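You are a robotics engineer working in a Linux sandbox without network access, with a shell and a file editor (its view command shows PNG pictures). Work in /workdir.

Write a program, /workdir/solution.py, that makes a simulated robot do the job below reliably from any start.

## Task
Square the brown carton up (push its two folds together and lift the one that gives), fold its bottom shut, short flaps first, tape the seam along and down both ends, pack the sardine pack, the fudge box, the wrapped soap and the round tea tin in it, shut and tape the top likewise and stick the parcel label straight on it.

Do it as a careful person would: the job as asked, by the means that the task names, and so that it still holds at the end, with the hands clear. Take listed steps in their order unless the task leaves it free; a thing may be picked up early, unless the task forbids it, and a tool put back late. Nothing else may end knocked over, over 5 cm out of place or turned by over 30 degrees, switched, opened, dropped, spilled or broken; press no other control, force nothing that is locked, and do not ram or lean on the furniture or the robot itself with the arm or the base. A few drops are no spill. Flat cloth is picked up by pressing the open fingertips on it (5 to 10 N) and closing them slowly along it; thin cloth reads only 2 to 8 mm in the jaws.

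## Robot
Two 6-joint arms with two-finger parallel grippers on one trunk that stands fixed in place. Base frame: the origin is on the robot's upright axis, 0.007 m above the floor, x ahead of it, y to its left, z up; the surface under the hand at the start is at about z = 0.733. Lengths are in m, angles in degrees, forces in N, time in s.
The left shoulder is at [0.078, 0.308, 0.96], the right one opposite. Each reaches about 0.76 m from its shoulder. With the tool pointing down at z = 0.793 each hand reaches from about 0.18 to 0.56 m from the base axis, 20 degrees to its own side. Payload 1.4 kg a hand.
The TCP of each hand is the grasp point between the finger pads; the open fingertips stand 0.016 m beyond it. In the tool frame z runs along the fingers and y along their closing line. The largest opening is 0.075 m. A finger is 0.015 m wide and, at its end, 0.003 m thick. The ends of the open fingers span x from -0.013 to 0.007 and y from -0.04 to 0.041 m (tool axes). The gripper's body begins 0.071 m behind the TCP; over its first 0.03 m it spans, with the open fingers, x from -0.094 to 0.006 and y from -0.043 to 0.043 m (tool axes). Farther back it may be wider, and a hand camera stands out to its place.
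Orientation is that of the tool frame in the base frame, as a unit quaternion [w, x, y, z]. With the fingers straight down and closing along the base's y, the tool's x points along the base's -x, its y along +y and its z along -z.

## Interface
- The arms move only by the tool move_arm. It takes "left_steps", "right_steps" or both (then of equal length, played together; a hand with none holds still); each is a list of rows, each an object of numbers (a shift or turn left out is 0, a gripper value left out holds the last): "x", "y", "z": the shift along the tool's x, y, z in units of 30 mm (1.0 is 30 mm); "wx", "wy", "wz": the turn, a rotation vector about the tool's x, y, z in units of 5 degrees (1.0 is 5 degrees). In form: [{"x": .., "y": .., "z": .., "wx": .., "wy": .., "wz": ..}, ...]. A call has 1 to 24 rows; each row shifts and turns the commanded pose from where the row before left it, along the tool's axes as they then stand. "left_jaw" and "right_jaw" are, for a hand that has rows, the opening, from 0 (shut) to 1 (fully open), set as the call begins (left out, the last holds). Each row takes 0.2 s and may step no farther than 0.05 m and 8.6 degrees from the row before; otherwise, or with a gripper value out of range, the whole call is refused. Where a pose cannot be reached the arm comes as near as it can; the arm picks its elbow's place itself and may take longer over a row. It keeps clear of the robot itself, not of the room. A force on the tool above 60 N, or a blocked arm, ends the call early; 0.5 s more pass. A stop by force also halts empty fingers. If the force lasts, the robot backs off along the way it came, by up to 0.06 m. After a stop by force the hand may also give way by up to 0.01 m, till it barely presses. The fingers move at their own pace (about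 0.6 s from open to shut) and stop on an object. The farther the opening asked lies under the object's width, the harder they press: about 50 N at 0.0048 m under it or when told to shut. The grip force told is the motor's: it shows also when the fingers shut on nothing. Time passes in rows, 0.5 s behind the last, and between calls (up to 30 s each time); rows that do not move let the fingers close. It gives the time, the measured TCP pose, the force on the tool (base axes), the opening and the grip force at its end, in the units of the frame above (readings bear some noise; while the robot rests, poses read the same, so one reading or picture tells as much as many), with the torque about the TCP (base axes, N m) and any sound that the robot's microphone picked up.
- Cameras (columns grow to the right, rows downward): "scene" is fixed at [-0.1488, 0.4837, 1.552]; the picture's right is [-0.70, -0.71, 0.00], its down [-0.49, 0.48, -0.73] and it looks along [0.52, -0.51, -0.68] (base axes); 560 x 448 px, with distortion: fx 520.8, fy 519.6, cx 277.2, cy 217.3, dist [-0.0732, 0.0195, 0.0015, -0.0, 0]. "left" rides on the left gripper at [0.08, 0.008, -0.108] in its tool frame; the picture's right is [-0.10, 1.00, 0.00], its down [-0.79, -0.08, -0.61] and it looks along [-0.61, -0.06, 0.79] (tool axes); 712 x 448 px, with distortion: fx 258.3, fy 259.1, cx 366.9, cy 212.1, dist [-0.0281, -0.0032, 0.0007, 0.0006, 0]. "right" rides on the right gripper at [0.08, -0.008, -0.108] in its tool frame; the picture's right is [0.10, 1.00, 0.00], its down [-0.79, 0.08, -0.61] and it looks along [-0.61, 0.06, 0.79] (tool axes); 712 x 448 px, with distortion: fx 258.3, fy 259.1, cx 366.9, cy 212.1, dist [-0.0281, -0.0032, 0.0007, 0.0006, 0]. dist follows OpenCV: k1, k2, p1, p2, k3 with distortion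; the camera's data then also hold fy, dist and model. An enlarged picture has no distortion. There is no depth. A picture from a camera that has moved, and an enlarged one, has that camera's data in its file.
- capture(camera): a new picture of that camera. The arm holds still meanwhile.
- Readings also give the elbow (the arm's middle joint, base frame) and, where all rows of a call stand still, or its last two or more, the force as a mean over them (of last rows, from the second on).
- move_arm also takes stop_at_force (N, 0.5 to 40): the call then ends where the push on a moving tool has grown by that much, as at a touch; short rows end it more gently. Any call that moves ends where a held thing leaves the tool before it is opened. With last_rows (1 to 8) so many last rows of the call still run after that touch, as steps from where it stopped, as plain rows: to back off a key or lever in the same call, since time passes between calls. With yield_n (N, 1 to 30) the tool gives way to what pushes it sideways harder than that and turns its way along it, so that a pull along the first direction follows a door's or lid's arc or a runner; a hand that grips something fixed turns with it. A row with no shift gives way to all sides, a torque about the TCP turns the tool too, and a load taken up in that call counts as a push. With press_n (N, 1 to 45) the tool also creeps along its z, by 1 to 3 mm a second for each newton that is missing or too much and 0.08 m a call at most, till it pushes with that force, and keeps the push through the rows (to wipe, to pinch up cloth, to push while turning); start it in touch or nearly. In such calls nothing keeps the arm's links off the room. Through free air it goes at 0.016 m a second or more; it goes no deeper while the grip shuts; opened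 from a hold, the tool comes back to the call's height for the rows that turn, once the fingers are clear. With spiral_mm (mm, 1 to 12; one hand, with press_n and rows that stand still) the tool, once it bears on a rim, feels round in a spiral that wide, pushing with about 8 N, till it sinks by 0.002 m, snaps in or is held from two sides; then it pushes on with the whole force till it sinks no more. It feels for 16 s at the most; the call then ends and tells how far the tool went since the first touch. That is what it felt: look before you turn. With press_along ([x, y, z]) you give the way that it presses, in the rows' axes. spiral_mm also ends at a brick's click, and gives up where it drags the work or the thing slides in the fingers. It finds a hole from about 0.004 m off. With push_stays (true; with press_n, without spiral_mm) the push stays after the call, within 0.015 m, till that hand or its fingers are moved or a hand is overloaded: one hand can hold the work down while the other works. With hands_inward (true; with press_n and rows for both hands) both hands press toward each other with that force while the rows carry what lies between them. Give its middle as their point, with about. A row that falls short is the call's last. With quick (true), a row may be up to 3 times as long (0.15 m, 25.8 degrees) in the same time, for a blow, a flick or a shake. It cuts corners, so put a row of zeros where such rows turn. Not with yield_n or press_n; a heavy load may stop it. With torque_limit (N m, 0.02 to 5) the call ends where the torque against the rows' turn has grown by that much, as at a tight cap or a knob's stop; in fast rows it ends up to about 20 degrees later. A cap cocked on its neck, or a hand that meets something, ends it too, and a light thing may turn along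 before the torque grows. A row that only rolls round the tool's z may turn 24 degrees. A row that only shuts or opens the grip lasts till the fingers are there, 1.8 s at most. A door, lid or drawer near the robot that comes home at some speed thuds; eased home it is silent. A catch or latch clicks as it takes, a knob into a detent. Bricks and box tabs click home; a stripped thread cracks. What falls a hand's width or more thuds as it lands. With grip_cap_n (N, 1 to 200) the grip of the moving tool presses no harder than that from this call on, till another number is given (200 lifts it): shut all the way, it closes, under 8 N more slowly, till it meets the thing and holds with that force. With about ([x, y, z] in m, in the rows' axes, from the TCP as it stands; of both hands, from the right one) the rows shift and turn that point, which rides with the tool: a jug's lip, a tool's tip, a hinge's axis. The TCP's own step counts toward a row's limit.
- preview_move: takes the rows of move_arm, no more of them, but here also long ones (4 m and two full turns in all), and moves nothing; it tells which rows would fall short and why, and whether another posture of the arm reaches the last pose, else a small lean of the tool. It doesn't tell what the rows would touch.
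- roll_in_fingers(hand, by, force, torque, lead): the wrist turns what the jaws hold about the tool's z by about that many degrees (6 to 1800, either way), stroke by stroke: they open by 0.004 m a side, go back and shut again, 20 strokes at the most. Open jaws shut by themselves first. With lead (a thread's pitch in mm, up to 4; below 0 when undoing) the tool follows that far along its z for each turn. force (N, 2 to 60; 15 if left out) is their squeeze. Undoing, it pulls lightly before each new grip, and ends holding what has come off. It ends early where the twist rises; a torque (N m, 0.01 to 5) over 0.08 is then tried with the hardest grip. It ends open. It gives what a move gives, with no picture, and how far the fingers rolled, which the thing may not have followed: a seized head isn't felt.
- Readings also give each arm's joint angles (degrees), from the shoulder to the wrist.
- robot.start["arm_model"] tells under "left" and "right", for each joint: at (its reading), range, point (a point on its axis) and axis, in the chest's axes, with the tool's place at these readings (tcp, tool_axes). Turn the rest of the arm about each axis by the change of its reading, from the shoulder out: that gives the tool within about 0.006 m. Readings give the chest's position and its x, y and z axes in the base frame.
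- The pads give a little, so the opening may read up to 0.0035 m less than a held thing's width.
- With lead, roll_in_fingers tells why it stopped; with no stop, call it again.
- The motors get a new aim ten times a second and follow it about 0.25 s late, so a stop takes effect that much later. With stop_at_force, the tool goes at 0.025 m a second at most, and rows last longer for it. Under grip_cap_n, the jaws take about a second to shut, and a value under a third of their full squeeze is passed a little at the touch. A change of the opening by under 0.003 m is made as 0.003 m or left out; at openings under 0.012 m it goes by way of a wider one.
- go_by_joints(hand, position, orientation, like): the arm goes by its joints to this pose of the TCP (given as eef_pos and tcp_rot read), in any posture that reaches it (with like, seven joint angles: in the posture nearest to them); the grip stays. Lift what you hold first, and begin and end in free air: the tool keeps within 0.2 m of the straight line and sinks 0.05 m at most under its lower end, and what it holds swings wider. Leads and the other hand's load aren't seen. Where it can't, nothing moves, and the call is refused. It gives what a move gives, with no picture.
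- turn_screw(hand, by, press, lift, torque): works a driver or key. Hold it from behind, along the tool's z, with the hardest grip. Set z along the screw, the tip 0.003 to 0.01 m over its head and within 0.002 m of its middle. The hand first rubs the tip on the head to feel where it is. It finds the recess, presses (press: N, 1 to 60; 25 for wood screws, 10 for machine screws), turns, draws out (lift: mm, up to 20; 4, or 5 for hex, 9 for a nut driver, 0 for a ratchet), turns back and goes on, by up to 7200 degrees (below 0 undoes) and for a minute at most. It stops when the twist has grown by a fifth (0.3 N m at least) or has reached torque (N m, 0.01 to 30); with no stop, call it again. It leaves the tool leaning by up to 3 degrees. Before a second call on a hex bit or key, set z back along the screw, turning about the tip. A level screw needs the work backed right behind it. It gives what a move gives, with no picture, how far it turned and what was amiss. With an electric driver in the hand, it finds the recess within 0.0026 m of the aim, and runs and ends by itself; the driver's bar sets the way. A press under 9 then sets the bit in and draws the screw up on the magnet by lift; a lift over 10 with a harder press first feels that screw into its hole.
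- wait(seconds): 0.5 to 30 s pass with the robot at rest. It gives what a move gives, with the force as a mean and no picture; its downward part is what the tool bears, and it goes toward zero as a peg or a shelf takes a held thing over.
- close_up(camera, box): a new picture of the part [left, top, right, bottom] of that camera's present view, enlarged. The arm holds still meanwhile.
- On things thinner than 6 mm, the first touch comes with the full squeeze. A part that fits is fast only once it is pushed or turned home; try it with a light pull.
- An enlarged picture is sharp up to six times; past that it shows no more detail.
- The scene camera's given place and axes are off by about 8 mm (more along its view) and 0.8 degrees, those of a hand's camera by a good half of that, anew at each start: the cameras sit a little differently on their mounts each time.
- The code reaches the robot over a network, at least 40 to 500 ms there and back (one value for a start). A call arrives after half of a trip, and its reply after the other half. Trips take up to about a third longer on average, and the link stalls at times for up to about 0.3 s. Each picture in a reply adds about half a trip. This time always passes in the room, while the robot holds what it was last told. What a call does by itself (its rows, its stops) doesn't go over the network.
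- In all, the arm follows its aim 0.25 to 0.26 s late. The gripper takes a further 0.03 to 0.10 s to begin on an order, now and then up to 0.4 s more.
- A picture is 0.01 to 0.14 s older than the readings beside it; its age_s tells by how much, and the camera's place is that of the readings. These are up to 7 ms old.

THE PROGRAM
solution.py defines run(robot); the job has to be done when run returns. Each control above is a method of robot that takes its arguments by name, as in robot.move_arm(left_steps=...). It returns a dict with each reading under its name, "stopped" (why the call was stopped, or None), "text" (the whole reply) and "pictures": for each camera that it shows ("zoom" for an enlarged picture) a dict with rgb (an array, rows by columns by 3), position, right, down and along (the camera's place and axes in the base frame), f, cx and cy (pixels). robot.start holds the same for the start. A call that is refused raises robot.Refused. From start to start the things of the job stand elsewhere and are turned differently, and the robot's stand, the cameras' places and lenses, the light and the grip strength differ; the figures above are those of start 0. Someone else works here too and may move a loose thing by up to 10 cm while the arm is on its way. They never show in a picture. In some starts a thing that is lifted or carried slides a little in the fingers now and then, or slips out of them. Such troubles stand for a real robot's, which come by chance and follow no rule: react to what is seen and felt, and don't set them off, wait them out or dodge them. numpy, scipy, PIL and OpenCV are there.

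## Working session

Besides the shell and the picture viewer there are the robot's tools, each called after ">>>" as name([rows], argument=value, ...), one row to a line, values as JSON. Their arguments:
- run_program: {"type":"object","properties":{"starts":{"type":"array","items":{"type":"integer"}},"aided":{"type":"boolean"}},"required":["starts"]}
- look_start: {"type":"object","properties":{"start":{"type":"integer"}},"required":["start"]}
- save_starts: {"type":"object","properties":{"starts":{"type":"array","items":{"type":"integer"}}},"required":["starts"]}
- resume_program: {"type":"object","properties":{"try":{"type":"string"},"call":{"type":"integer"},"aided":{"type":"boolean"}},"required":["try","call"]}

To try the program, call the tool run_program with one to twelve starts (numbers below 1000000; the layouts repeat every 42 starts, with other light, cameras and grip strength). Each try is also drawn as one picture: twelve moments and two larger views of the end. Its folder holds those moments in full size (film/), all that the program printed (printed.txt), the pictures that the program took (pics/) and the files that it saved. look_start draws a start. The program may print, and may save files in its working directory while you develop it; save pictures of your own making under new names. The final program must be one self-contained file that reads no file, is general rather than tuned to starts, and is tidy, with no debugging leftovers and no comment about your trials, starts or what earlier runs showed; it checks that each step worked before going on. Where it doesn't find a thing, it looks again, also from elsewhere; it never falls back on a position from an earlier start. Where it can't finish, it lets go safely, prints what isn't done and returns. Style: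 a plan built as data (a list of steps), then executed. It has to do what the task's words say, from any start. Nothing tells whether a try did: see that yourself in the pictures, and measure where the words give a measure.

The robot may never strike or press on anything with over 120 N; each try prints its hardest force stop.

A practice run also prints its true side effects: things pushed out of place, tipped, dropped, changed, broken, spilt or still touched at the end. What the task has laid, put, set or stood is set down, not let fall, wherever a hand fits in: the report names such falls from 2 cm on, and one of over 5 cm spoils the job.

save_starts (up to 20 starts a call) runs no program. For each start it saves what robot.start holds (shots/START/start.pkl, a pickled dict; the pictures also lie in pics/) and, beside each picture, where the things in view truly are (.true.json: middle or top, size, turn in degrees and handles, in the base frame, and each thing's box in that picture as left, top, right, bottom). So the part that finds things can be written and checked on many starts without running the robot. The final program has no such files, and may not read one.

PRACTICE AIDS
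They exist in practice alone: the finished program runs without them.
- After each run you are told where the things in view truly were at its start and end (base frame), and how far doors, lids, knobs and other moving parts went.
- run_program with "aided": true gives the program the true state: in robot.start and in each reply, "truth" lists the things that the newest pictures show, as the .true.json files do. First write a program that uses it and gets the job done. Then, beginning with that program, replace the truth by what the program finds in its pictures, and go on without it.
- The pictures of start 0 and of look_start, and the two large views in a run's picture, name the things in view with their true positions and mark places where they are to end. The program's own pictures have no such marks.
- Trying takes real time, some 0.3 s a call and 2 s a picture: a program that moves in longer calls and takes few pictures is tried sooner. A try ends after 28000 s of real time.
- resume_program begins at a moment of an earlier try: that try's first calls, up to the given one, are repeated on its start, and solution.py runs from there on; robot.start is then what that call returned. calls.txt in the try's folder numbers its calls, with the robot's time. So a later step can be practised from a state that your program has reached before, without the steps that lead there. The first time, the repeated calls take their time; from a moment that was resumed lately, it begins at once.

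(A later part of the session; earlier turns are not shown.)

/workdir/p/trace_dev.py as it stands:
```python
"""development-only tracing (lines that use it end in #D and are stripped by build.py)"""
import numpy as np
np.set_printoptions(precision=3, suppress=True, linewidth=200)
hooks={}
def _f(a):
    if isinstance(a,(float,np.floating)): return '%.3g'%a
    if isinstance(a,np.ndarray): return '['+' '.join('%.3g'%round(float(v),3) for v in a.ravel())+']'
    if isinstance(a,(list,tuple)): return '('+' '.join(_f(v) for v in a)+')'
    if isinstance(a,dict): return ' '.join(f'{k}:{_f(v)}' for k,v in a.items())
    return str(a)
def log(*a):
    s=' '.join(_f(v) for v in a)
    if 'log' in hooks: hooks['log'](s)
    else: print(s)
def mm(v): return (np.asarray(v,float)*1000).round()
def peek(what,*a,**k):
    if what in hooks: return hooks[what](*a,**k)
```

```bash
cd /workdir && ls -la . p t && wc -l p/*.py && cat solution.py && cat L.sh
```

```text
.:
total 76
drwxr-xr-x 10 agent agent 4096 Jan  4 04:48 .
drwxr-xr-x 22 root  root  4096 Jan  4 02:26 ..
-rwxr-xr-x  1 agent agent  401 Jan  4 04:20 L.sh
-rw-r--r--  1 agent agent 1190 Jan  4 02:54 dry.py
-rw-r--r--  1 agent agent  894 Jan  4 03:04 ov.py
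drwxr-xr-x  3 agent agent 4096 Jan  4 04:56 p
drwxr-xr-x  2 agent agent 4096 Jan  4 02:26 pics
drwxr-xr-x 74 agent agent 4096 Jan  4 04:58 runs
drwxr-xr-x 22 agent agent 4096 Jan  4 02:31 shots
-rw-r--r--  1 agent agent  540 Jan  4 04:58 solution.py
drwxr-xr-x  3 agent agent 4096 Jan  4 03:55 src
drwxr-xr-x  3 agent agent 4096 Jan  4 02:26 start0
drwxr-xr-x  2 agent agent 4096 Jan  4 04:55 t
-rw-r--r--  1 agent agent  539 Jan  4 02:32 tile.py
-rw-r--r--  1 agent agent 1381 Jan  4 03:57 top.py
drwxr-xr-x  2 agent agent 4096 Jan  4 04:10 v

p:
total 132
drwxr-xr-x  3 agent agent  4096 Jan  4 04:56 .
drwxr-xr-x 10 agent agent  4096 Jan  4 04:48 ..
drwxr-xr-x  2 agent agent  4096 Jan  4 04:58 __pycache__
-rw-r--r--  1 agent agent  6642 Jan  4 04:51 arms.py
-rw-r--r--  1 agent agent 10493 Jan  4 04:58 closer.py
-rw-r--r--  1 agent agent 13392 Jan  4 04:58 former.py
-rw-r--r--  1 agent agent  3342 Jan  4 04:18 geometry.py
-rw-r--r--  1 agent agent  5060 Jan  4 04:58 handler.py
-rw-r--r--  1 agent agent  5421 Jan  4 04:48 harness.py
-rw-r--r--  1 agent agent  6299 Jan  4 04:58 models.py
-rw-r--r--  1 agent agent 10821 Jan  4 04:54 planner.py
-rw-r--r--  1 agent agent 11545 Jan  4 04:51 rig.py
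-rw-r--r--  1 agent agent 15794 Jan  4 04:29 sight.py
-rw-r--r--  1 agent agent  7714 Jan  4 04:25 survey.py
-rw-r--r--  1 agent agent  2640 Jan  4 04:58 taper.py
-rw-r--r--  1 agent agent   756 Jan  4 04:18 trace_dev.py

t:
total 788
drwxr-xr-x  2 agent agent   4096 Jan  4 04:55 .
drwxr-xr-x 10 agent agent   4096 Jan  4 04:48 ..
-rw-r--r--  1 agent agent 585489 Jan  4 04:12 cal.pkl
-rw-r--r--  1 agent agent   1137 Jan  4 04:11 cal1.py
-rw-r--r--  1 agent agent   3043 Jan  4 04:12 cal2.py
-rw-r--r--  1 agent agent  62620 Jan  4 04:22 cal3.pkl
-rw-r--r--  1 agent agent   1751 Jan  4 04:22 cal3.py
-rw-r--r--  1 agent agent   1644 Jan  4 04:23 cal4.py
-rw-r--r--  1 agent agent   1969 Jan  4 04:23 cal5.py
-rw-r--r--  1 agent agent    813 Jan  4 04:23 cal6.py
-rw-r--r--  1 agent agent    885 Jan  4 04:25 cal7.py
-rw-r--r--  1 agent agent   1823 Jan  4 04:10 col.py
-rw-r--r--  1 agent agent   2157 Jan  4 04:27 common.py
-rw-r--r--  1 agent agent   1004 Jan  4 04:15 crop.py
-rw-r--r--  1 agent agent    449 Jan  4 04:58 d1.py
-rw-r--r--  1 agent agent    778 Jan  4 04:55 d2.py
-rw-r--r--  1 agent agent   2054 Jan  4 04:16 dims.py
-rw-r--r--  1 agent agent   1169 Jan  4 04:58 dry.py
-rw-r--r--  1 agent agent  37753 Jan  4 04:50 fr.pkl
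-rw-r--r--  1 agent agent    757 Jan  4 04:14 fr.py
-rw-r--r--  1 agent agent  20620 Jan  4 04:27 lay.pkl
-rw-r--r--  1 agent agent   1055 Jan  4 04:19 lf.py
-rw-r--r--  1 agent agent   1047 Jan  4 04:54 map.py
-rw-r--r--  1 agent agent   1267 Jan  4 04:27 mklay.py
-rw-r--r--  1 agent agent   1248 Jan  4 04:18 s0.py
-rw-r--r--  1 agent agent    110 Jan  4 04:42 tv.py
  120 p/arms.py
  157 p/closer.py
  195 p/former.py
  118 p/geometry.py
   96 p/handler.py
   72 p/harness.py
  113 p/models.py
  181 p/planner.py
  204 p/rig.py
  250 p/sight.py
  134 p/survey.py
   42 p/taper.py
   17 p/trace_dev.py
 1699 total
import os; os.environ['OPENBLAS_NUM_THREADS']='1'
import sys; sys.path.insert(0,'/workdir/p')
from taper import *
import harness
PLAN=[('calibrate',),('square',),('stand_up',),('set_handy',),('fold_short','bottom'),('fold_long','bottom')]
def run(robot):
    j,i=harness.begin(Taper,robot)
    try:
        for k,(name,*a) in enumerate(PLAN):
            if k>=i: getattr(j,name)(0,*a); harness.checkpoint(j,k+1,name)
            if k==0: log('friction',[np.degrees(f) for f in j.friction.values()])
    except Failed as e: log('FAILED',e)
#!/bin/bash
# L.sh [run number] : logs of all starts of a run (default last). env: G=grep pattern, W=width, T=tail lines
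N=${1:-$(ls /workdir/runs | sort -V | tail -1 | cut -d_ -f1)}
for R in $(ls -d /workdir/runs/${N}* | sort -V); do echo "== $(basename $R)"; grep -E "${G:-.}" $R/log.txt 2>/dev/null | tail -${T:-400} | cut -c1-${W:-230}; tail -${P:-4} $R/printed.txt 2>/dev/null| cut -c1-250; done
```

```bash
cd /workdir && cat p/geometry.py p/arms.py p/sight.py
```

```text
import itertools
import math
from collections import namedtuple

import cv2
import numpy as np
from scipy.optimize import least_squares
from scipy.spatial.transform import Rotation

from trace_dev import log, mm, peek  #D

# ---------------------------------------------------------------- geometry

X, Y, Z = np.eye(3)


def unit(v):
    v = np.asarray(v, float)
    return v / (np.linalg.norm(v, axis=-1, keepdims=True) + 1e-12)


def expm(v):
    """Rotation matrices for rotation vectors."""
    v = np.asarray(v, float)
    angle = np.sqrt((v * v).sum(-1))[..., None, None] + 1e-12
    K = np.zeros(v.shape + (3,))
    K[..., (2, 0, 1), (1, 2, 0)], K[..., (1, 2, 0), (2, 0, 1)] = v, -v
    K /= angle
    return np.eye(3) + np.sin(angle) * K + (1 - np.cos(angle)) * (K @ K)


def logm(R):
    return Rotation.from_matrix(R).as_rotvec()


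def rot(axis, degrees):
    return expm(np.multiply.outer(np.radians(degrees), unit(axis)))


def pose(p=(0, 0, 0), R=np.eye(3)):
    T = np.zeros(np.broadcast_shapes(np.shape(p)[:-1], np.shape(R)[:-2]) + (4, 4))
    T[..., :3, 3], T[..., :3, :3], T[..., 3, 3] = p, R, 1
    return T


def turn(axis, degrees):
    return pose(R=rot(axis, degrees))


def inv(T):
    R = np.swapaxes(T[..., :3, :3], -1, -2)
    return pose(-(R @ T[..., :3, 3:])[..., 0], R)


def apply(T, points):
    """Many points through one pose, or one point through many poses."""
    return np.asarray(points, float) @ np.swapaxes(T[..., :3, :3], -1, -2) + T[..., :3, 3]


def axes(z, x=None, y=None):
    """Rotation with this z axis, and its x (or y) axis as near as can be to the given one."""
    z = unit(z)
    x = np.cross(y, z) if x is None else np.asarray(x, float)
    x = unit(x - z * (x * z).sum(-1, keepdims=True))
    return np.stack([x, np.cross(z, x), z + 0 * x], -1)


def nudge(v):
    """Pose for a shift and a rotation vector."""
    return pose(v[..., :3], expm(v[..., 3:]))


def offset(A, B):
    """The shift and the rotation vector, in A's axes, that take A to B."""
    D = inv(A) @ B
    return np.concatenate([D[..., :3, 3], logm(D[..., :3, :3])], -1)


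def blend(A, B, share):
    return A @ nudge(np.multiply.outer(share, offset(A, B)))


def gap(A, B):
    """Distance (m) and angle (degrees) between poses."""
    v = offset(A, B)
    return np.linalg.norm(v[..., :3], axis=-1), np.degrees(np.linalg.norm(v[..., 3:], axis=-1))


def heading(v):
    return math.degrees(math.atan2(v[1], v[0]))


def wrap(degrees, period=360):
    return (degrees + period / 2) % period - period / 2


def grid(*ranges):
    return np.array(list(itertools.product(*ranges)), float)


# A box, or with more than four sides a cylinder round its z axis.
Solid = namedtuple("Solid", "pose half colour sides", defaults=(None, 4))


def moved(T, solids):
    return [solid._replace(pose=T @ solid.pose) for solid in solids]


def corners(solids):
    return np.concatenate([apply(s.pose, grid((-1, 1), (-1, 1), (-1, 1)) * s.half) for s in solids])


def distance(points, solid):
    """How far points lie outside the solid's box (below 0: inside)."""
    d = np.abs((points - solid.pose[:3, 3]) @ solid.pose[:3, :3]) - solid.half
    outside = np.maximum(d, 0)
    deepest = np.maximum(np.maximum(d[..., 0], d[..., 1]), d[..., 2])
    return np.sqrt(np.einsum("...k,...k", outside, outside)) + np.minimum(deepest, 0)
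from geometry import *

# ---------------------------------------------------------------- the robot's build

SIDES = ("left", "right")
SIGN = {"left": 1.0, "right": -1.0}
OTHER = {"left": "right", "right": "left"}

# Joint vectors are in radians: base yaw, three pitches, wrist yaw, roll; all right-handed,
# and zero with the upper arm upright and the rest pointing ahead.
UPPER, FORE, FORE_UP, WRIST, HAND, HAND_SIDE = 0.264, 0.245, 0.06, 0.074, 0.1663, 0.044
LINKS = pose([[0, 0, 0], [0.02, 0, 0], [0, 0, UPPER], [FORE, 0, FORE_UP], [WRIST, 0, 0], [0, 0, 0]])
JOINT_AXES = (2, 1, 1, 1, 2, 0)
TOOL = pose([HAND, 0, -HAND_SIDE], np.column_stack([-Z, Y, X]))
SHOULDER = {side: np.array([0.06, 0.3 * SIGN[side], 0.96]) for side in SIDES}
LOW = {"left": np.radians([-173, -88, -88, -88, -88, -118]), "right": np.radians([-148, -88, -88, -88, -88, -118])}
HIGH = {"left": np.radians([148, 118, 85, 88, 88, 118]), "right": np.radians([173, 118, 85, 88, 88, 118])}
STIFFNESS = np.array([80.0, 80, 80, 10, 10, 10])
FRICTION = np.radians([0.4, 1.0, 1.0, 1.2, 1.2, 1.2])
MOUNT = {side: pose([0.08, 0.008 * s, -0.108], axes([-0.61, -0.06 * s, 0.79], [-0.1 * s, 1, 0])) for side, s in SIGN.items()}
TRUE_AT = np.radians([0, 10, 16, 64, 0, 0])
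TIP = np.array([-0.003, 0.0, 0.016])
ARM_BALLS = {1: np.array([(0, 0, 0.13, 0.042), (0, 0, 0.2, 0.042)]),
             2: np.array([(0, 0, 0, 0.055), (0.06, 0, 0.06, 0.045), (0.12, 0, 0.06, 0.038), (0.18, 0, 0.06, 0.038)]),
             3: np.array([(0, 0, 0, 0.045), (0.03, 0, 0.05, 0.035), (0.074, 0, 0.06, 0.037)])}
TRUNK = [Solid(pose([0, 0, 0.5]), (0.16, 0.42, 0.355)), Solid(pose([-0.05, 0, 1.2]), (0.05, 0.1, 0.4))]


def hand_parts(opening):
    """Balls (x, y, z, radius) in the tool frame that cover the two fingers, the body, the motor and the camera."""
    finger = []
    for s in (0.0, 0.2, 0.45, 0.7, 0.95):
        r = 0.0015 + 0.011 * s
        finger += [(x, opening / 2 + r, 0.0145 - 0.078 * s, r) for x in np.linspace(0.005 - r, r - 0.010 - 0.078 * s, 2 + (s > 0.5))]
    return [np.array(finger), np.array(finger) * [1, -1, 1, 1],
            grid((-0.008, -0.044, -0.080), (-0.029, 0.029), [-0.085], [0.016]),
            grid([-0.044], [0], (-0.12, -0.15, -0.175), [0.032]),
            np.array([(0.01, 0, -0.124, 0.008), (0.045, 0, -0.122, 0.008), (0.088, 0, -0.118, 0.018)])]


def carry(T, balls):
    """Centres of balls that ride on one pose or many."""
    return balls[:, :3] @ np.swapaxes(T[..., :3, :3], -1, -2) + T[..., None, :3, 3]


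class Arm:
    """An arm's geometry. Its trim holds the offsets of its joints, and nudges of its camera and of its stand.

    The stand is placed so that the offsets leave the TCP where it is read in the posture TRUE_AT.
    Joint vectors, poses and trims may be single or come in arrays."""

    def __init__(self, side, trim=np.zeros(18)):
        self.side, self.offsets, self.mount = side, trim[..., :6], MOUNT[side] @ nudge(trim[..., 6:12])
        self.stand = pose(SHOULDER[side])
        read, bare = (self.forward(q)[..., :3, 3] for q in (TRUE_AT, TRUE_AT + self.offsets))
        self.stand = pose(read) @ nudge(trim[..., 12:]) @ pose(-bare) @ self.stand

    def frames(self, q):
        """Frames of the six links and of the tool."""
        q = np.asarray(q)
        T, frames, cos, sin = self.stand, [], np.cos(q), np.sin(q)
        for n, k in enumerate(JOINT_AXES):
            M = LINKS[n] + np.zeros(q.shape[:-1] + (1, 1))
            i, j = (k + 1) % 3, (k + 2) % 3
            M[..., i, i], M[..., j, j], M[..., j, i], M[..., i, j] = cos[..., n], cos[..., n], sin[..., n], -sin[..., n]
            T = T @ M
            frames.append(T)
        return frames + [T @ TOOL]

    def forward(self, q):
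        return self.frames(q)[-1]

    def jacobian(self, q, point):
        """How a point of the tool shifts with each joint."""
        frames = self.frames(q)
        w = np.stack([F[..., :3, k] for F, k in zip(frames, JOINT_AXES)], -1)
        return np.cross(w, apply(frames[-1], point)[..., None] - np.stack([F[..., :3, 3] for F in frames[:6]], -1), axis=-2)

    def inverse(self, T):
        """Joints for tool poses, and their least margin to a limit in degrees (below 0: out of reach)."""
        T = inv(self.stand) @ T
        x, y, z = (np.moveaxis(T[..., :3, k], -1, 0) for k in range(3))
        w = np.moveaxis(apply(T, [-HAND_SIDE, 0, -HAND]), -1, 0)
        q1 = np.arctan2(w[1], w[0])
        c, s = np.cos(q1), np.sin(q1)
        pitch = np.arctan2(-z[2], c * z[0] + s * z[1])
        q5 = np.arcsin(np.clip(c * z[1] - s * z[0], -1, 1))
        r = np.hypot(w[0], w[1]) - 0.02 - WRIST * np.cos(pitch)
        h = w[2] + WRIST * np.sin(pitch)
        fore, d = math.hypot(FORE, FORE_UP), np.hypot(r, h)
        bend = np.arccos(np.clip((d * d - UPPER ** 2 - fore ** 2) / (2 * UPPER * fore), -1, 1))
        q2 = np.arctan2(r, h) - np.arctan2(fore * np.sin(bend), UPPER + fore * np.cos(bend))
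        q3 = bend - math.pi / 2 + math.atan2(FORE_UP, FORE)
        q4 = wrap(pitch - q2 - q3, 2 * math.pi)
        up = np.array([c * np.sin(pitch), s * np.sin(pitch), np.cos(pitch)])
        q = np.stack([q1, q2, q3, q4, q5, np.arctan2((up * y).sum(0), -(up * x).sum(0))], -1)
        low, high = self.limits()
        return q, np.minimum(np.degrees(np.minimum(q - low, high - q).min(-1)), 500 * (UPPER + fore - d))

    def limits(self):
        return LOW[self.side] + np.maximum(self.offsets, 0), HIGH[self.side] + np.minimum(self.offsets, 0)

    def balls(self, q, hand):
        """Centres and radii of the balls that cover the arm, after those of its hand."""
        frames = self.frames(q)
        groups = [(frames[6], hand)] + [(frames[k], balls) for k, balls in ARM_BALLS.items()]
        return np.concatenate([carry(*group) for group in groups], -2), np.concatenate([balls[:, 3] for _, balls in groups])

    def lumps(self, q, opening, own_camera):
        """Convex groups of balls that hide things from a camera."""
        frames = self.frames(q)
        parts = hand_parts(opening)
        parts[:3] = [part * [1, 1, 1, 0] + np.c_[0 * r, 0.3 * r * np.sign(part[:, 1]), 0 * r, 1.3 * r] for part in parts[:3] for r in [part[:, 3]]]
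        groups = [(frames[6], part) for part in parts[:4 if own_camera else 5]]
        groups += [(frames[0], np.array([(0, 0, -0.1, 0.05), (0.01, 0, 0, 0.055)])), (frames[2], ARM_BALLS[2]),
                   (frames[1], np.array([(0, 0, 0, 0.045), (0, 0, UPPER, 0.045)])), (frames[3], ARM_BALLS[3])]
        return [(carry(*group), group[1][:, 3] + (0.003 if own_camera else 0.01)) for group in groups]


AS_READ = {side: Arm(side) for side in SIDES}
from arms import *

# ---------------------------------------------------------------- seeing

# Hue, its tolerance, and the least and the greatest saturation, in log colour ratios against the picture's grey.
COLOURS = {"card": (54, 27, 0.17, 0.68), "tape": (52, 22, 0.55, 1.5), "yellow": (81, 13, 0.65, 3.0),
           "orange": (61, 15, 0.55, 2.0), "blue": (-136, 22, 0.3, 2.0), "purple": (-57, 17, 0.3, 2.0),
           "pink": (-13, 24, 0.2, 0.9), "green": (138, 20, 0.25, 2.0)}


def prism(sides):
    """Face normals, the ends of the edges and the faces beside them, for a prism round the unit cylinder."""
    ring = rot(Z, np.arange(sides) * 360 / sides)
    tips = ring @ [1, math.tan(math.pi / sides), 0]
    edges = [((tips[i] - Z, tips[i] + Z), (i, (i + 1) % sides)) for i in range(sides)]
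    edges += [((tips[i - 1] + s * Z, tips[i] + s * Z), (i, sides + (s < 0))) for i in range(sides) for s in (1, -1)]
    return np.vstack([ring @ X, Z, -Z]), np.array([e[0] for e in edges]), np.array([e[1] for e in edges])


PRISMS = {sides: prism(sides) for sides in (4, 24)}


def cast(eye, rays, solids):
    """For each ray: how many of its lengths off it meets a solid, and that face's normal."""
    depth, normal = np.full(len(rays), 1e3), np.zeros((len(rays), 3))
    for solid in solids:
        faces = PRISMS[solid.sides][0] / solid.half @ solid.pose[:3, :3].T
        slope = rays @ faces.T + 1e-9
        t = (1 - faces @ (eye - solid.pose[:3, 3])) / slope
        entry = np.where(slope < 0, t, -1)
        first = entry.max(1)
        hit = (first > 0) & (first < np.where(slope > 0, t, 1e3).min(1)) & (first < depth)
        depth[hit], normal[hit] = first[hit], unit(faces)[entry[hit].argmax(1)]
    return depth, normal


class View:
    """A picture without distortion, its camera's pose, and the nudges by which that pose may be off."""

    def __init__(self, picture, eye, doubt, lumps=(), grey=None):
        self.eye, self.doubt, self.shares = eye, doubt, {}
        self.focal = np.array([picture["f"], picture.get("fy", picture["f"])])
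        self.middle = np.array([picture["cx"], picture["cy"]])
        self.rgb = np.ascontiguousarray(picture["rgb"])
        self.clear = np.pad(np.ones(np.array(self.rgb.shape[:2]) - 6, np.float32), 3)
        if picture.get("dist") is not None:
            lens = np.vstack([np.c_[np.diag(self.focal), self.middle], Z])
            self.rgb, self.clear = (cv2.undistort(a, lens, np.array(picture["dist"], float)) for a in (self.rgb, self.clear))
        logs = np.log(cv2.GaussianBlur(self.rgb.astype(np.float32), (0, 0), 0.8) + 6)
        self.tones = logs @ np.float32([[1, 0, 1 / 3], [-1, 1, 1 / 3], [0, -1, 1 / 3]])
        self.grey = self.find_grey() if grey is None else grey
        self.tones -= np.float32([*self.grey, np.median(self.tones[::4, ::4, 2])])
        self.slopes = [cv2.Sobel(self.tones, -1, *way, scale=1 / 8) for way in ((1, 0), (0, 1))]
        ring = (rot(Z, np.arange(0, 360, 30)) @ X)
        for centres, radii in lumps:
            ahead = apply(inv(eye), centres)[:, 2] > radii + 0.005
            if ahead.any():
                across = axes(centres[ahead] - eye[:3, 3], eye[:3, 0] + 0.01 * eye[:3, 1])
                rim = centres[ahead, None] + radii[ahead, None, None] * (ring @ np.swapaxes(across, 1, 2))
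                cv2.fillConvexPoly(self.clear, cv2.convexHull(self.project(rim.reshape(-1, 3)).astype(np.int32)), 0)

    def find_grey(self):
        tones = self.tones[::4, ::4].reshape(-1, 3)
        tints, grey = tones[tones[:, 2] > 3.2, :2], np.array([0.03, 0.08])
        for width in (0.12, 0.1, 0.08, 0.07, 0.06, 0.06):
            weight = np.exp(-((tints - grey) ** 2).sum(1) / (2 * width ** 2)) + 1e-12
            grey = weight @ tints / weight.sum()
        return grey

    def share(self, colour):
        """How well each pixel goes with a colour, from 0 to 1."""
        if colour not in self.shares:
            a, b, light = cv2.split(self.tones)
            depth = np.hypot(a, b) + 1e-3
            if colour == "white":
                share = np.clip((light - 0.15) / 0.25, 0, 1) * np.exp(-(depth / 0.2) ** 4)
            elif colour == "dark":
                share = np.clip((-0.25 - light) / 0.3, 0, 1) * np.exp(-(depth / 0.4) ** 4)
            else:
                hue, width, least, most = COLOURS[colour]
                off = wrap(np.degrees(np.arctan2(b, a)) - hue) / width
                share = np.exp(-off ** 4 - 0.7 * (least / depth) ** 4 - 0.7 * (depth / most) ** 8)
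            self.shares[colour] = share.astype(np.float32)
        return self.shares[colour]

    def project(self, points, eye=None):
        local = apply(inv(self.eye if eye is None else eye), points)
        return local[..., :2] / np.maximum(local[..., 2:], 0.01) * self.focal + self.middle

    def rays(self, pixels, eye=None):
        flat = (pixels - self.middle) / self.focal
        return np.c_[flat, np.ones(len(flat))] @ (self.eye if eye is None else eye)[:3, :3].T


def sample(image, pixels):
    """The image's values at a table of pixel places; 0 outside it."""
    return cv2.remap(image, np.clip(pixels, -9, 9999).astype(np.float32), None, cv2.INTER_LINEAR)


def outline(view, eye, solids, blockers, spacing):
    """Points on the solids' edges in sight: place, solid, outward way in the picture, and whether the rest lies behind."""
    found = []
    for n, solid in enumerate(solids):
        normals, ends, beside = PRISMS[solid.sides]
        facing = (normals @ (apply(inv(solid.pose), eye[:3, 3]) / solid.half) > 1)[beside].sum(1)
        sharp = (facing == 2) & (min(solid.half) > 0.004) & ((solid.sides == 4) | (beside[:, 1] >= solid.sides))
        pick = np.flatnonzero((facing == 1) | sharp)
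        a, b = np.swapaxes(apply(solid.pose, ends[pick] * solid.half), 0, 1)
        counts = np.maximum(np.linalg.norm(b - a, axis=1) / spacing + 0.3, solid.sides > 4).astype(int)
        if solid.colour and counts.any():
            edge = np.repeat(np.arange(len(pick)), counts)
            along = np.concatenate([(np.arange(c) + 0.5) / max(c, 1) for c in counts])[:, None]
            found.append(np.c_[a[edge] + along * (b - a)[edge], unit(b - a)[edge], np.full(len(edge), n), sharp[pick][edge]])
    found = np.concatenate(found + [np.zeros((0, 8))])
    points, owner, inner = found[:, :3], found[:, 6].astype(int), found[:, 7] > 0
    pixels = view.project(points, eye)
    way = unit(view.project(points + 1e-3 * found[:, 3:6], eye) - pixels)[:, ::-1] * [1, -1]
    middles = np.array([s.pose[:3, 3] for s in solids])[owner]
    way *= np.sign((way * (pixels - view.project(0.99 * points + 0.01 * middles, eye))).sum(1))[:, None]
    rays = points - eye[:3, 3]
    seen = (apply(inv(eye), points)[:, 2] > 0.05) & (cast(eye[:3, 3], unit(rays), solids + blockers)[0] > np.linalg.norm(rays, axis=1) - 0.0015)
    if len(points):
        seen &= sample(view.clear, pixels[:, None] + np.array([[-4], [0], [4]]) * way[:, None]).min(1) > 0.9
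    points, owner, inner, pixels, way = (a[seen] for a in (points, owner, inner, pixels, way))
    step = way * np.maximum(1.5, view.focal[0] * 0.003 / np.linalg.norm(points - eye[:3, 3], axis=1))[:, None]
    beyond = view.rays(pixels + step, eye)
    depth, normal = cast(eye[:3, 3], beyond, [s for s in solids if s.colour])
    alike = (normal * cast(eye[:3, 3], view.rays(pixels - step, eye), solids)[1]).sum(1) > 0.93
    flush = alike & (np.abs(((eye[:3, 3] + depth[:, None] * beyond - points) * normal).sum(1)) < 0.002)
    return points[~flush], owner[~flush], way[~flush], (inner | (depth < 10))[~flush]


def edges_near(view, pixels, way, inner, colours, span):
    """The four likeliest edges across each point: how many pixels off they lie, and how likely they are."""
    steps = np.arange(-span - 4, span + 5)
    line = pixels[:, None] + steps[:, None] * way[:, None]
    side = (way[:, ::-1] * [1, -1])[:, None]
    gx, gy = (sum(sample(g, line + k * side) for k in (-2.5, 0, 2.5)) / 3 for g in view.slopes)
    across = np.linalg.norm(gx * way[:, None, :1] + gy * way[:, None, 1:], axis=2)
    along = np.linalg.norm(gx * side[..., :1] + gy * side[..., 1:], axis=2)
    share = np.zeros_like(across)
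    for colour in set(colours):
        share[colours == colour] = sample(view.share(colour), line[colours == colour])
    inside, outside = np.maximum(share[:, :-8], share[:, 2:-6]), np.minimum(share[:, 8:], share[:, 6:-2])
    before, at, after = across[:, 3:-5], across[:, 4:-4], across[:, 5:-3]
    crisp = np.maximum(at - 1.5 * along[:, 4:-4] - 0.004, 0)
    weight = crisp / (crisp + 0.012) * ((at > before) & (at >= after)) * sample(view.clear, line[:, 4:-4])
    weight *= np.where(inner[:, None], 0.7 * np.maximum(inside, outside) * (0.5 + 0.5 * np.minimum(inside, outside)),
                       (0.1 + 0.9 * inside) * (1 - 0.6 * outside))
    place = steps[4:-4] + np.clip(0.5 * (after - before) / np.maximum(2 * at - before - after, 1e-6), -0.5, 0.5)
    best = np.argsort(-weight * (1 - 0.3 * np.abs(steps[4:-4]) / span), axis=1)[:, :4]
    return np.take_along_axis(place, best, 1), np.take_along_axis(weight, best, 1)


Fit = namedtuple("Fit", "values spread match count eyes grasp proof")


def fit(views, build, guess, spread, blockers=(), spacing=0.012, spans=(30, 12, 6, 4)):
    """Set the values of a model, build(values) -> solids, so that its edges lie on those in the views.

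    Gives the values, their spread, the share of the edge points that were found, their number,
    the cameras' poses as corrected, for each camera how firmly its picture fixes that pose,
    and for each solid by how much its edges that were found outweigh those that were not."""
    guess, spread, size = np.array(guess, float), np.array(spread, float), len(guess)
    z, chance = np.zeros(size + 6 * len(views)), np.random.default_rng(0)
    own = [slice(size + 6 * k, size + 6 * k + 6) for k in range(len(views))]
    for span in spans:
        values = guess + spread * z[:size]
        solids = build(values)
        shapes = np.array([[s.pose[:3] * [*s.half, 1] for s in model]
                           for model in [solids] + [build(values + 0.01 * step) for step in np.diag(spread)]])
        back = np.linalg.inv(shapes[0, :, :, :3])
        rows = []
        for view, part in zip(views, own):
            eye = view.eye @ nudge(view.doubt @ z[part])
            points, owner, way, inner = outline(view, eye, solids, list(blockers), spacing)
            if len(points):
                pixels, J = view.project(points, eye), np.zeros((len(points), len(z)))
                local = np.c_[np.einsum("nij,nj->ni", back[owner], points - shapes[0, owner, :, 3]), np.ones(len(points))]
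                J[:, :size] = 100 * ((view.project(np.einsum("pnij,nj->pni", shapes[1:, owner], local), eye) - pixels) * way).sum(2).T
                J[:, part] = np.transpose([100 * ((view.project(points, eye @ nudge(0.01 * v)) - pixels) * way).sum(1) for v in view.doubt.T])
                colours = np.array([s.colour or "" for s in solids])[owner]
                grain = np.hypot(0.7, 0.001 * view.focal[0] / apply(inv(eye), points)[:, 2])
                rows.append((J, *edges_near(view, pixels, way, inner, colours, int(span * max(1, np.median(grain)))), grain, inner, owner))
        if not rows:
            return Fit(guess, spread, 0.0, 0, [view.eye for view in views], [np.zeros((6, 6))] * len(views), np.zeros(len(solids)))
        J, place, weight, grain, inner, owner = (np.concatenate(column) for column in zip(*rows))
        J, place = J / grain[:, None], place / grain[:, None]
        tries = 1 if span < 10 else 16
        steps = chance.normal(size=(tries, len(z))) * np.minimum(1, 0.3 * span / (np.abs(J).max(0) + 1e-9))
        steps[:2] = 0
        widest = span * np.resize([0.4, 0.15], tries)[:, None]
        for level in np.linspace(1, 0, 4 + span // 3):
            width = 1.2 * np.maximum(widest / 1.2, 1) ** level
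            miss = place - (steps @ J.T)[..., None]
            belief = weight * np.exp(-0.5 * (miss / width[..., None]) ** 2)
            total = belief.sum(2) + 1e-9
            trust = 0.25 * total / (total + 0.15) / width ** 2
            H = (J.T * trust[:, None]) @ J + np.eye(len(z))
            pull = (trust * (belief * miss).sum(2) / total) @ J - z - steps
            steps = steps + np.linalg.solve(H, pull[..., None])[..., 0]
        hit = (weight * np.exp(-0.5 * ((place - (steps @ J.T)[..., None]) / 2) ** 2)).max(2)
        best = np.argmax(hit.sum(1) - ((z + steps) ** 2).sum(1))
        z = z + steps[best]
    grasp = [np.linalg.inv(v.doubt).T @ (H[best, p, p] - np.eye(6)) @ np.linalg.inv(v.doubt) for v, p in zip(views, own)]
    return Fit(guess + spread * z[:size], spread * np.sqrt(np.diag(np.linalg.inv(H[best]))[:size]),
               hit[best].sum() / (1 - 0.6 * inner).sum(), len(J), [v.eye @ nudge(v.doubt @ z[p]) for v, p in zip(views, own)], grasp,
               np.bincount(owner, hit[best] - 0.35 * (1 - 0.6 * inner), len(solids)))


def likely_places(views, solids, area, yaws, count):
    """The shifts and turns on the table that best cover the solids' colours; area is (x0, x1, y0, y1)."""
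    cell, chance = 0.01, np.random.default_rng(0)
    solids = [solid for solid in solids if solid.colour]
    sizes = np.array([np.prod(np.sort(solid.half)[1:]) ** 0.5 for solid in solids])
    probes = []
    for solid in (solids[n] for n in chance.choice(len(solids), 60, p=sizes / sizes.sum())):
        probes.append((apply(solid.pose, chance.uniform(-0.85, 0.85, 3) * solid.half), solid.colour, 1.0))
        ray = probes[-1][0] + np.outer(np.arange(0, 0.6, 0.004), rot(Z, chance.uniform(0, 360)) @ X)
        probes.append((ray[np.argmax(np.min([distance(ray, s) for s in solids], 0) > 0.025)], solid.colour, -0.7))
    rim = int(np.abs([p[:2] for p, _, _ in probes]).max() * 1.42 / cell) + 2
    xs, ys = (np.arange(low - rim * cell, high + rim * cell, cell) for low, high in (area[:2], area[2:]))
    layers, scores = {}, np.zeros((len(yaws), len(xs) - 2 * rim, len(ys) - 2 * rim), np.float32)
    for point, colour, weight in probes:
        key = colour, round(point[2] / 0.02) * 0.02
        if key not in layers:
            cells = np.stack(np.broadcast_arrays(xs[:, None], ys, key[1]), -1)
            seen = [(sample(v.clear, pixels), sample(v.share(colour), pixels)) for v in views for pixels in [v.project(cells)]]
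            layers[key] = sum(clear * share for clear, share in seen) / (0.5 + sum(clear for clear, _ in seen))
        for score, (i, j) in zip(scores, np.round((rot(Z, yaws) @ point)[:, :2] / cell).astype(int) + rim):
            score += weight * layers[key][i:i + score.shape[0], j:j + score.shape[1]]
    places = []
    for _ in range(count):
        k, i, j = np.unravel_index(scores.argmax(), scores.shape)
        places.append(pose([xs[i + rim], ys[j + rim], 0], rot(Z, yaws[k])))
        scores[np.abs(wrap(yaws - yaws[k])) < 25, max(0, i - 4):i + 5, max(0, j - 4):j + 5] = -99
    return places


def coverage(views, eyes, solids, blockers):
    """How well the solids' faces in sight show their colours, from 0 to 1."""
    total, count = 0.0, 1.0
    for solid in solids:
        points = apply(solid.pose, grid(*[(-0.6, 0, 0.6) if h > 0.004 else [0] for h in solid.half]) * solid.half)
        others = [s for s in solids if s is not solid] + list(blockers)
        for view, eye in zip(views, eyes) if solid.colour else ():
            pixels, rays = view.project(points, eye)[None], points - eye[:3, 3]
            seen = sample(view.clear, pixels)[0] * (cast(eye[:3, 3], rays, others)[0] >= cast(eye[:3, 3], rays, [solid])[0])
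            total, count = total + seen @ sample(view.share(solid.colour), pixels)[0], count + seen.sum()
    return total / count
```

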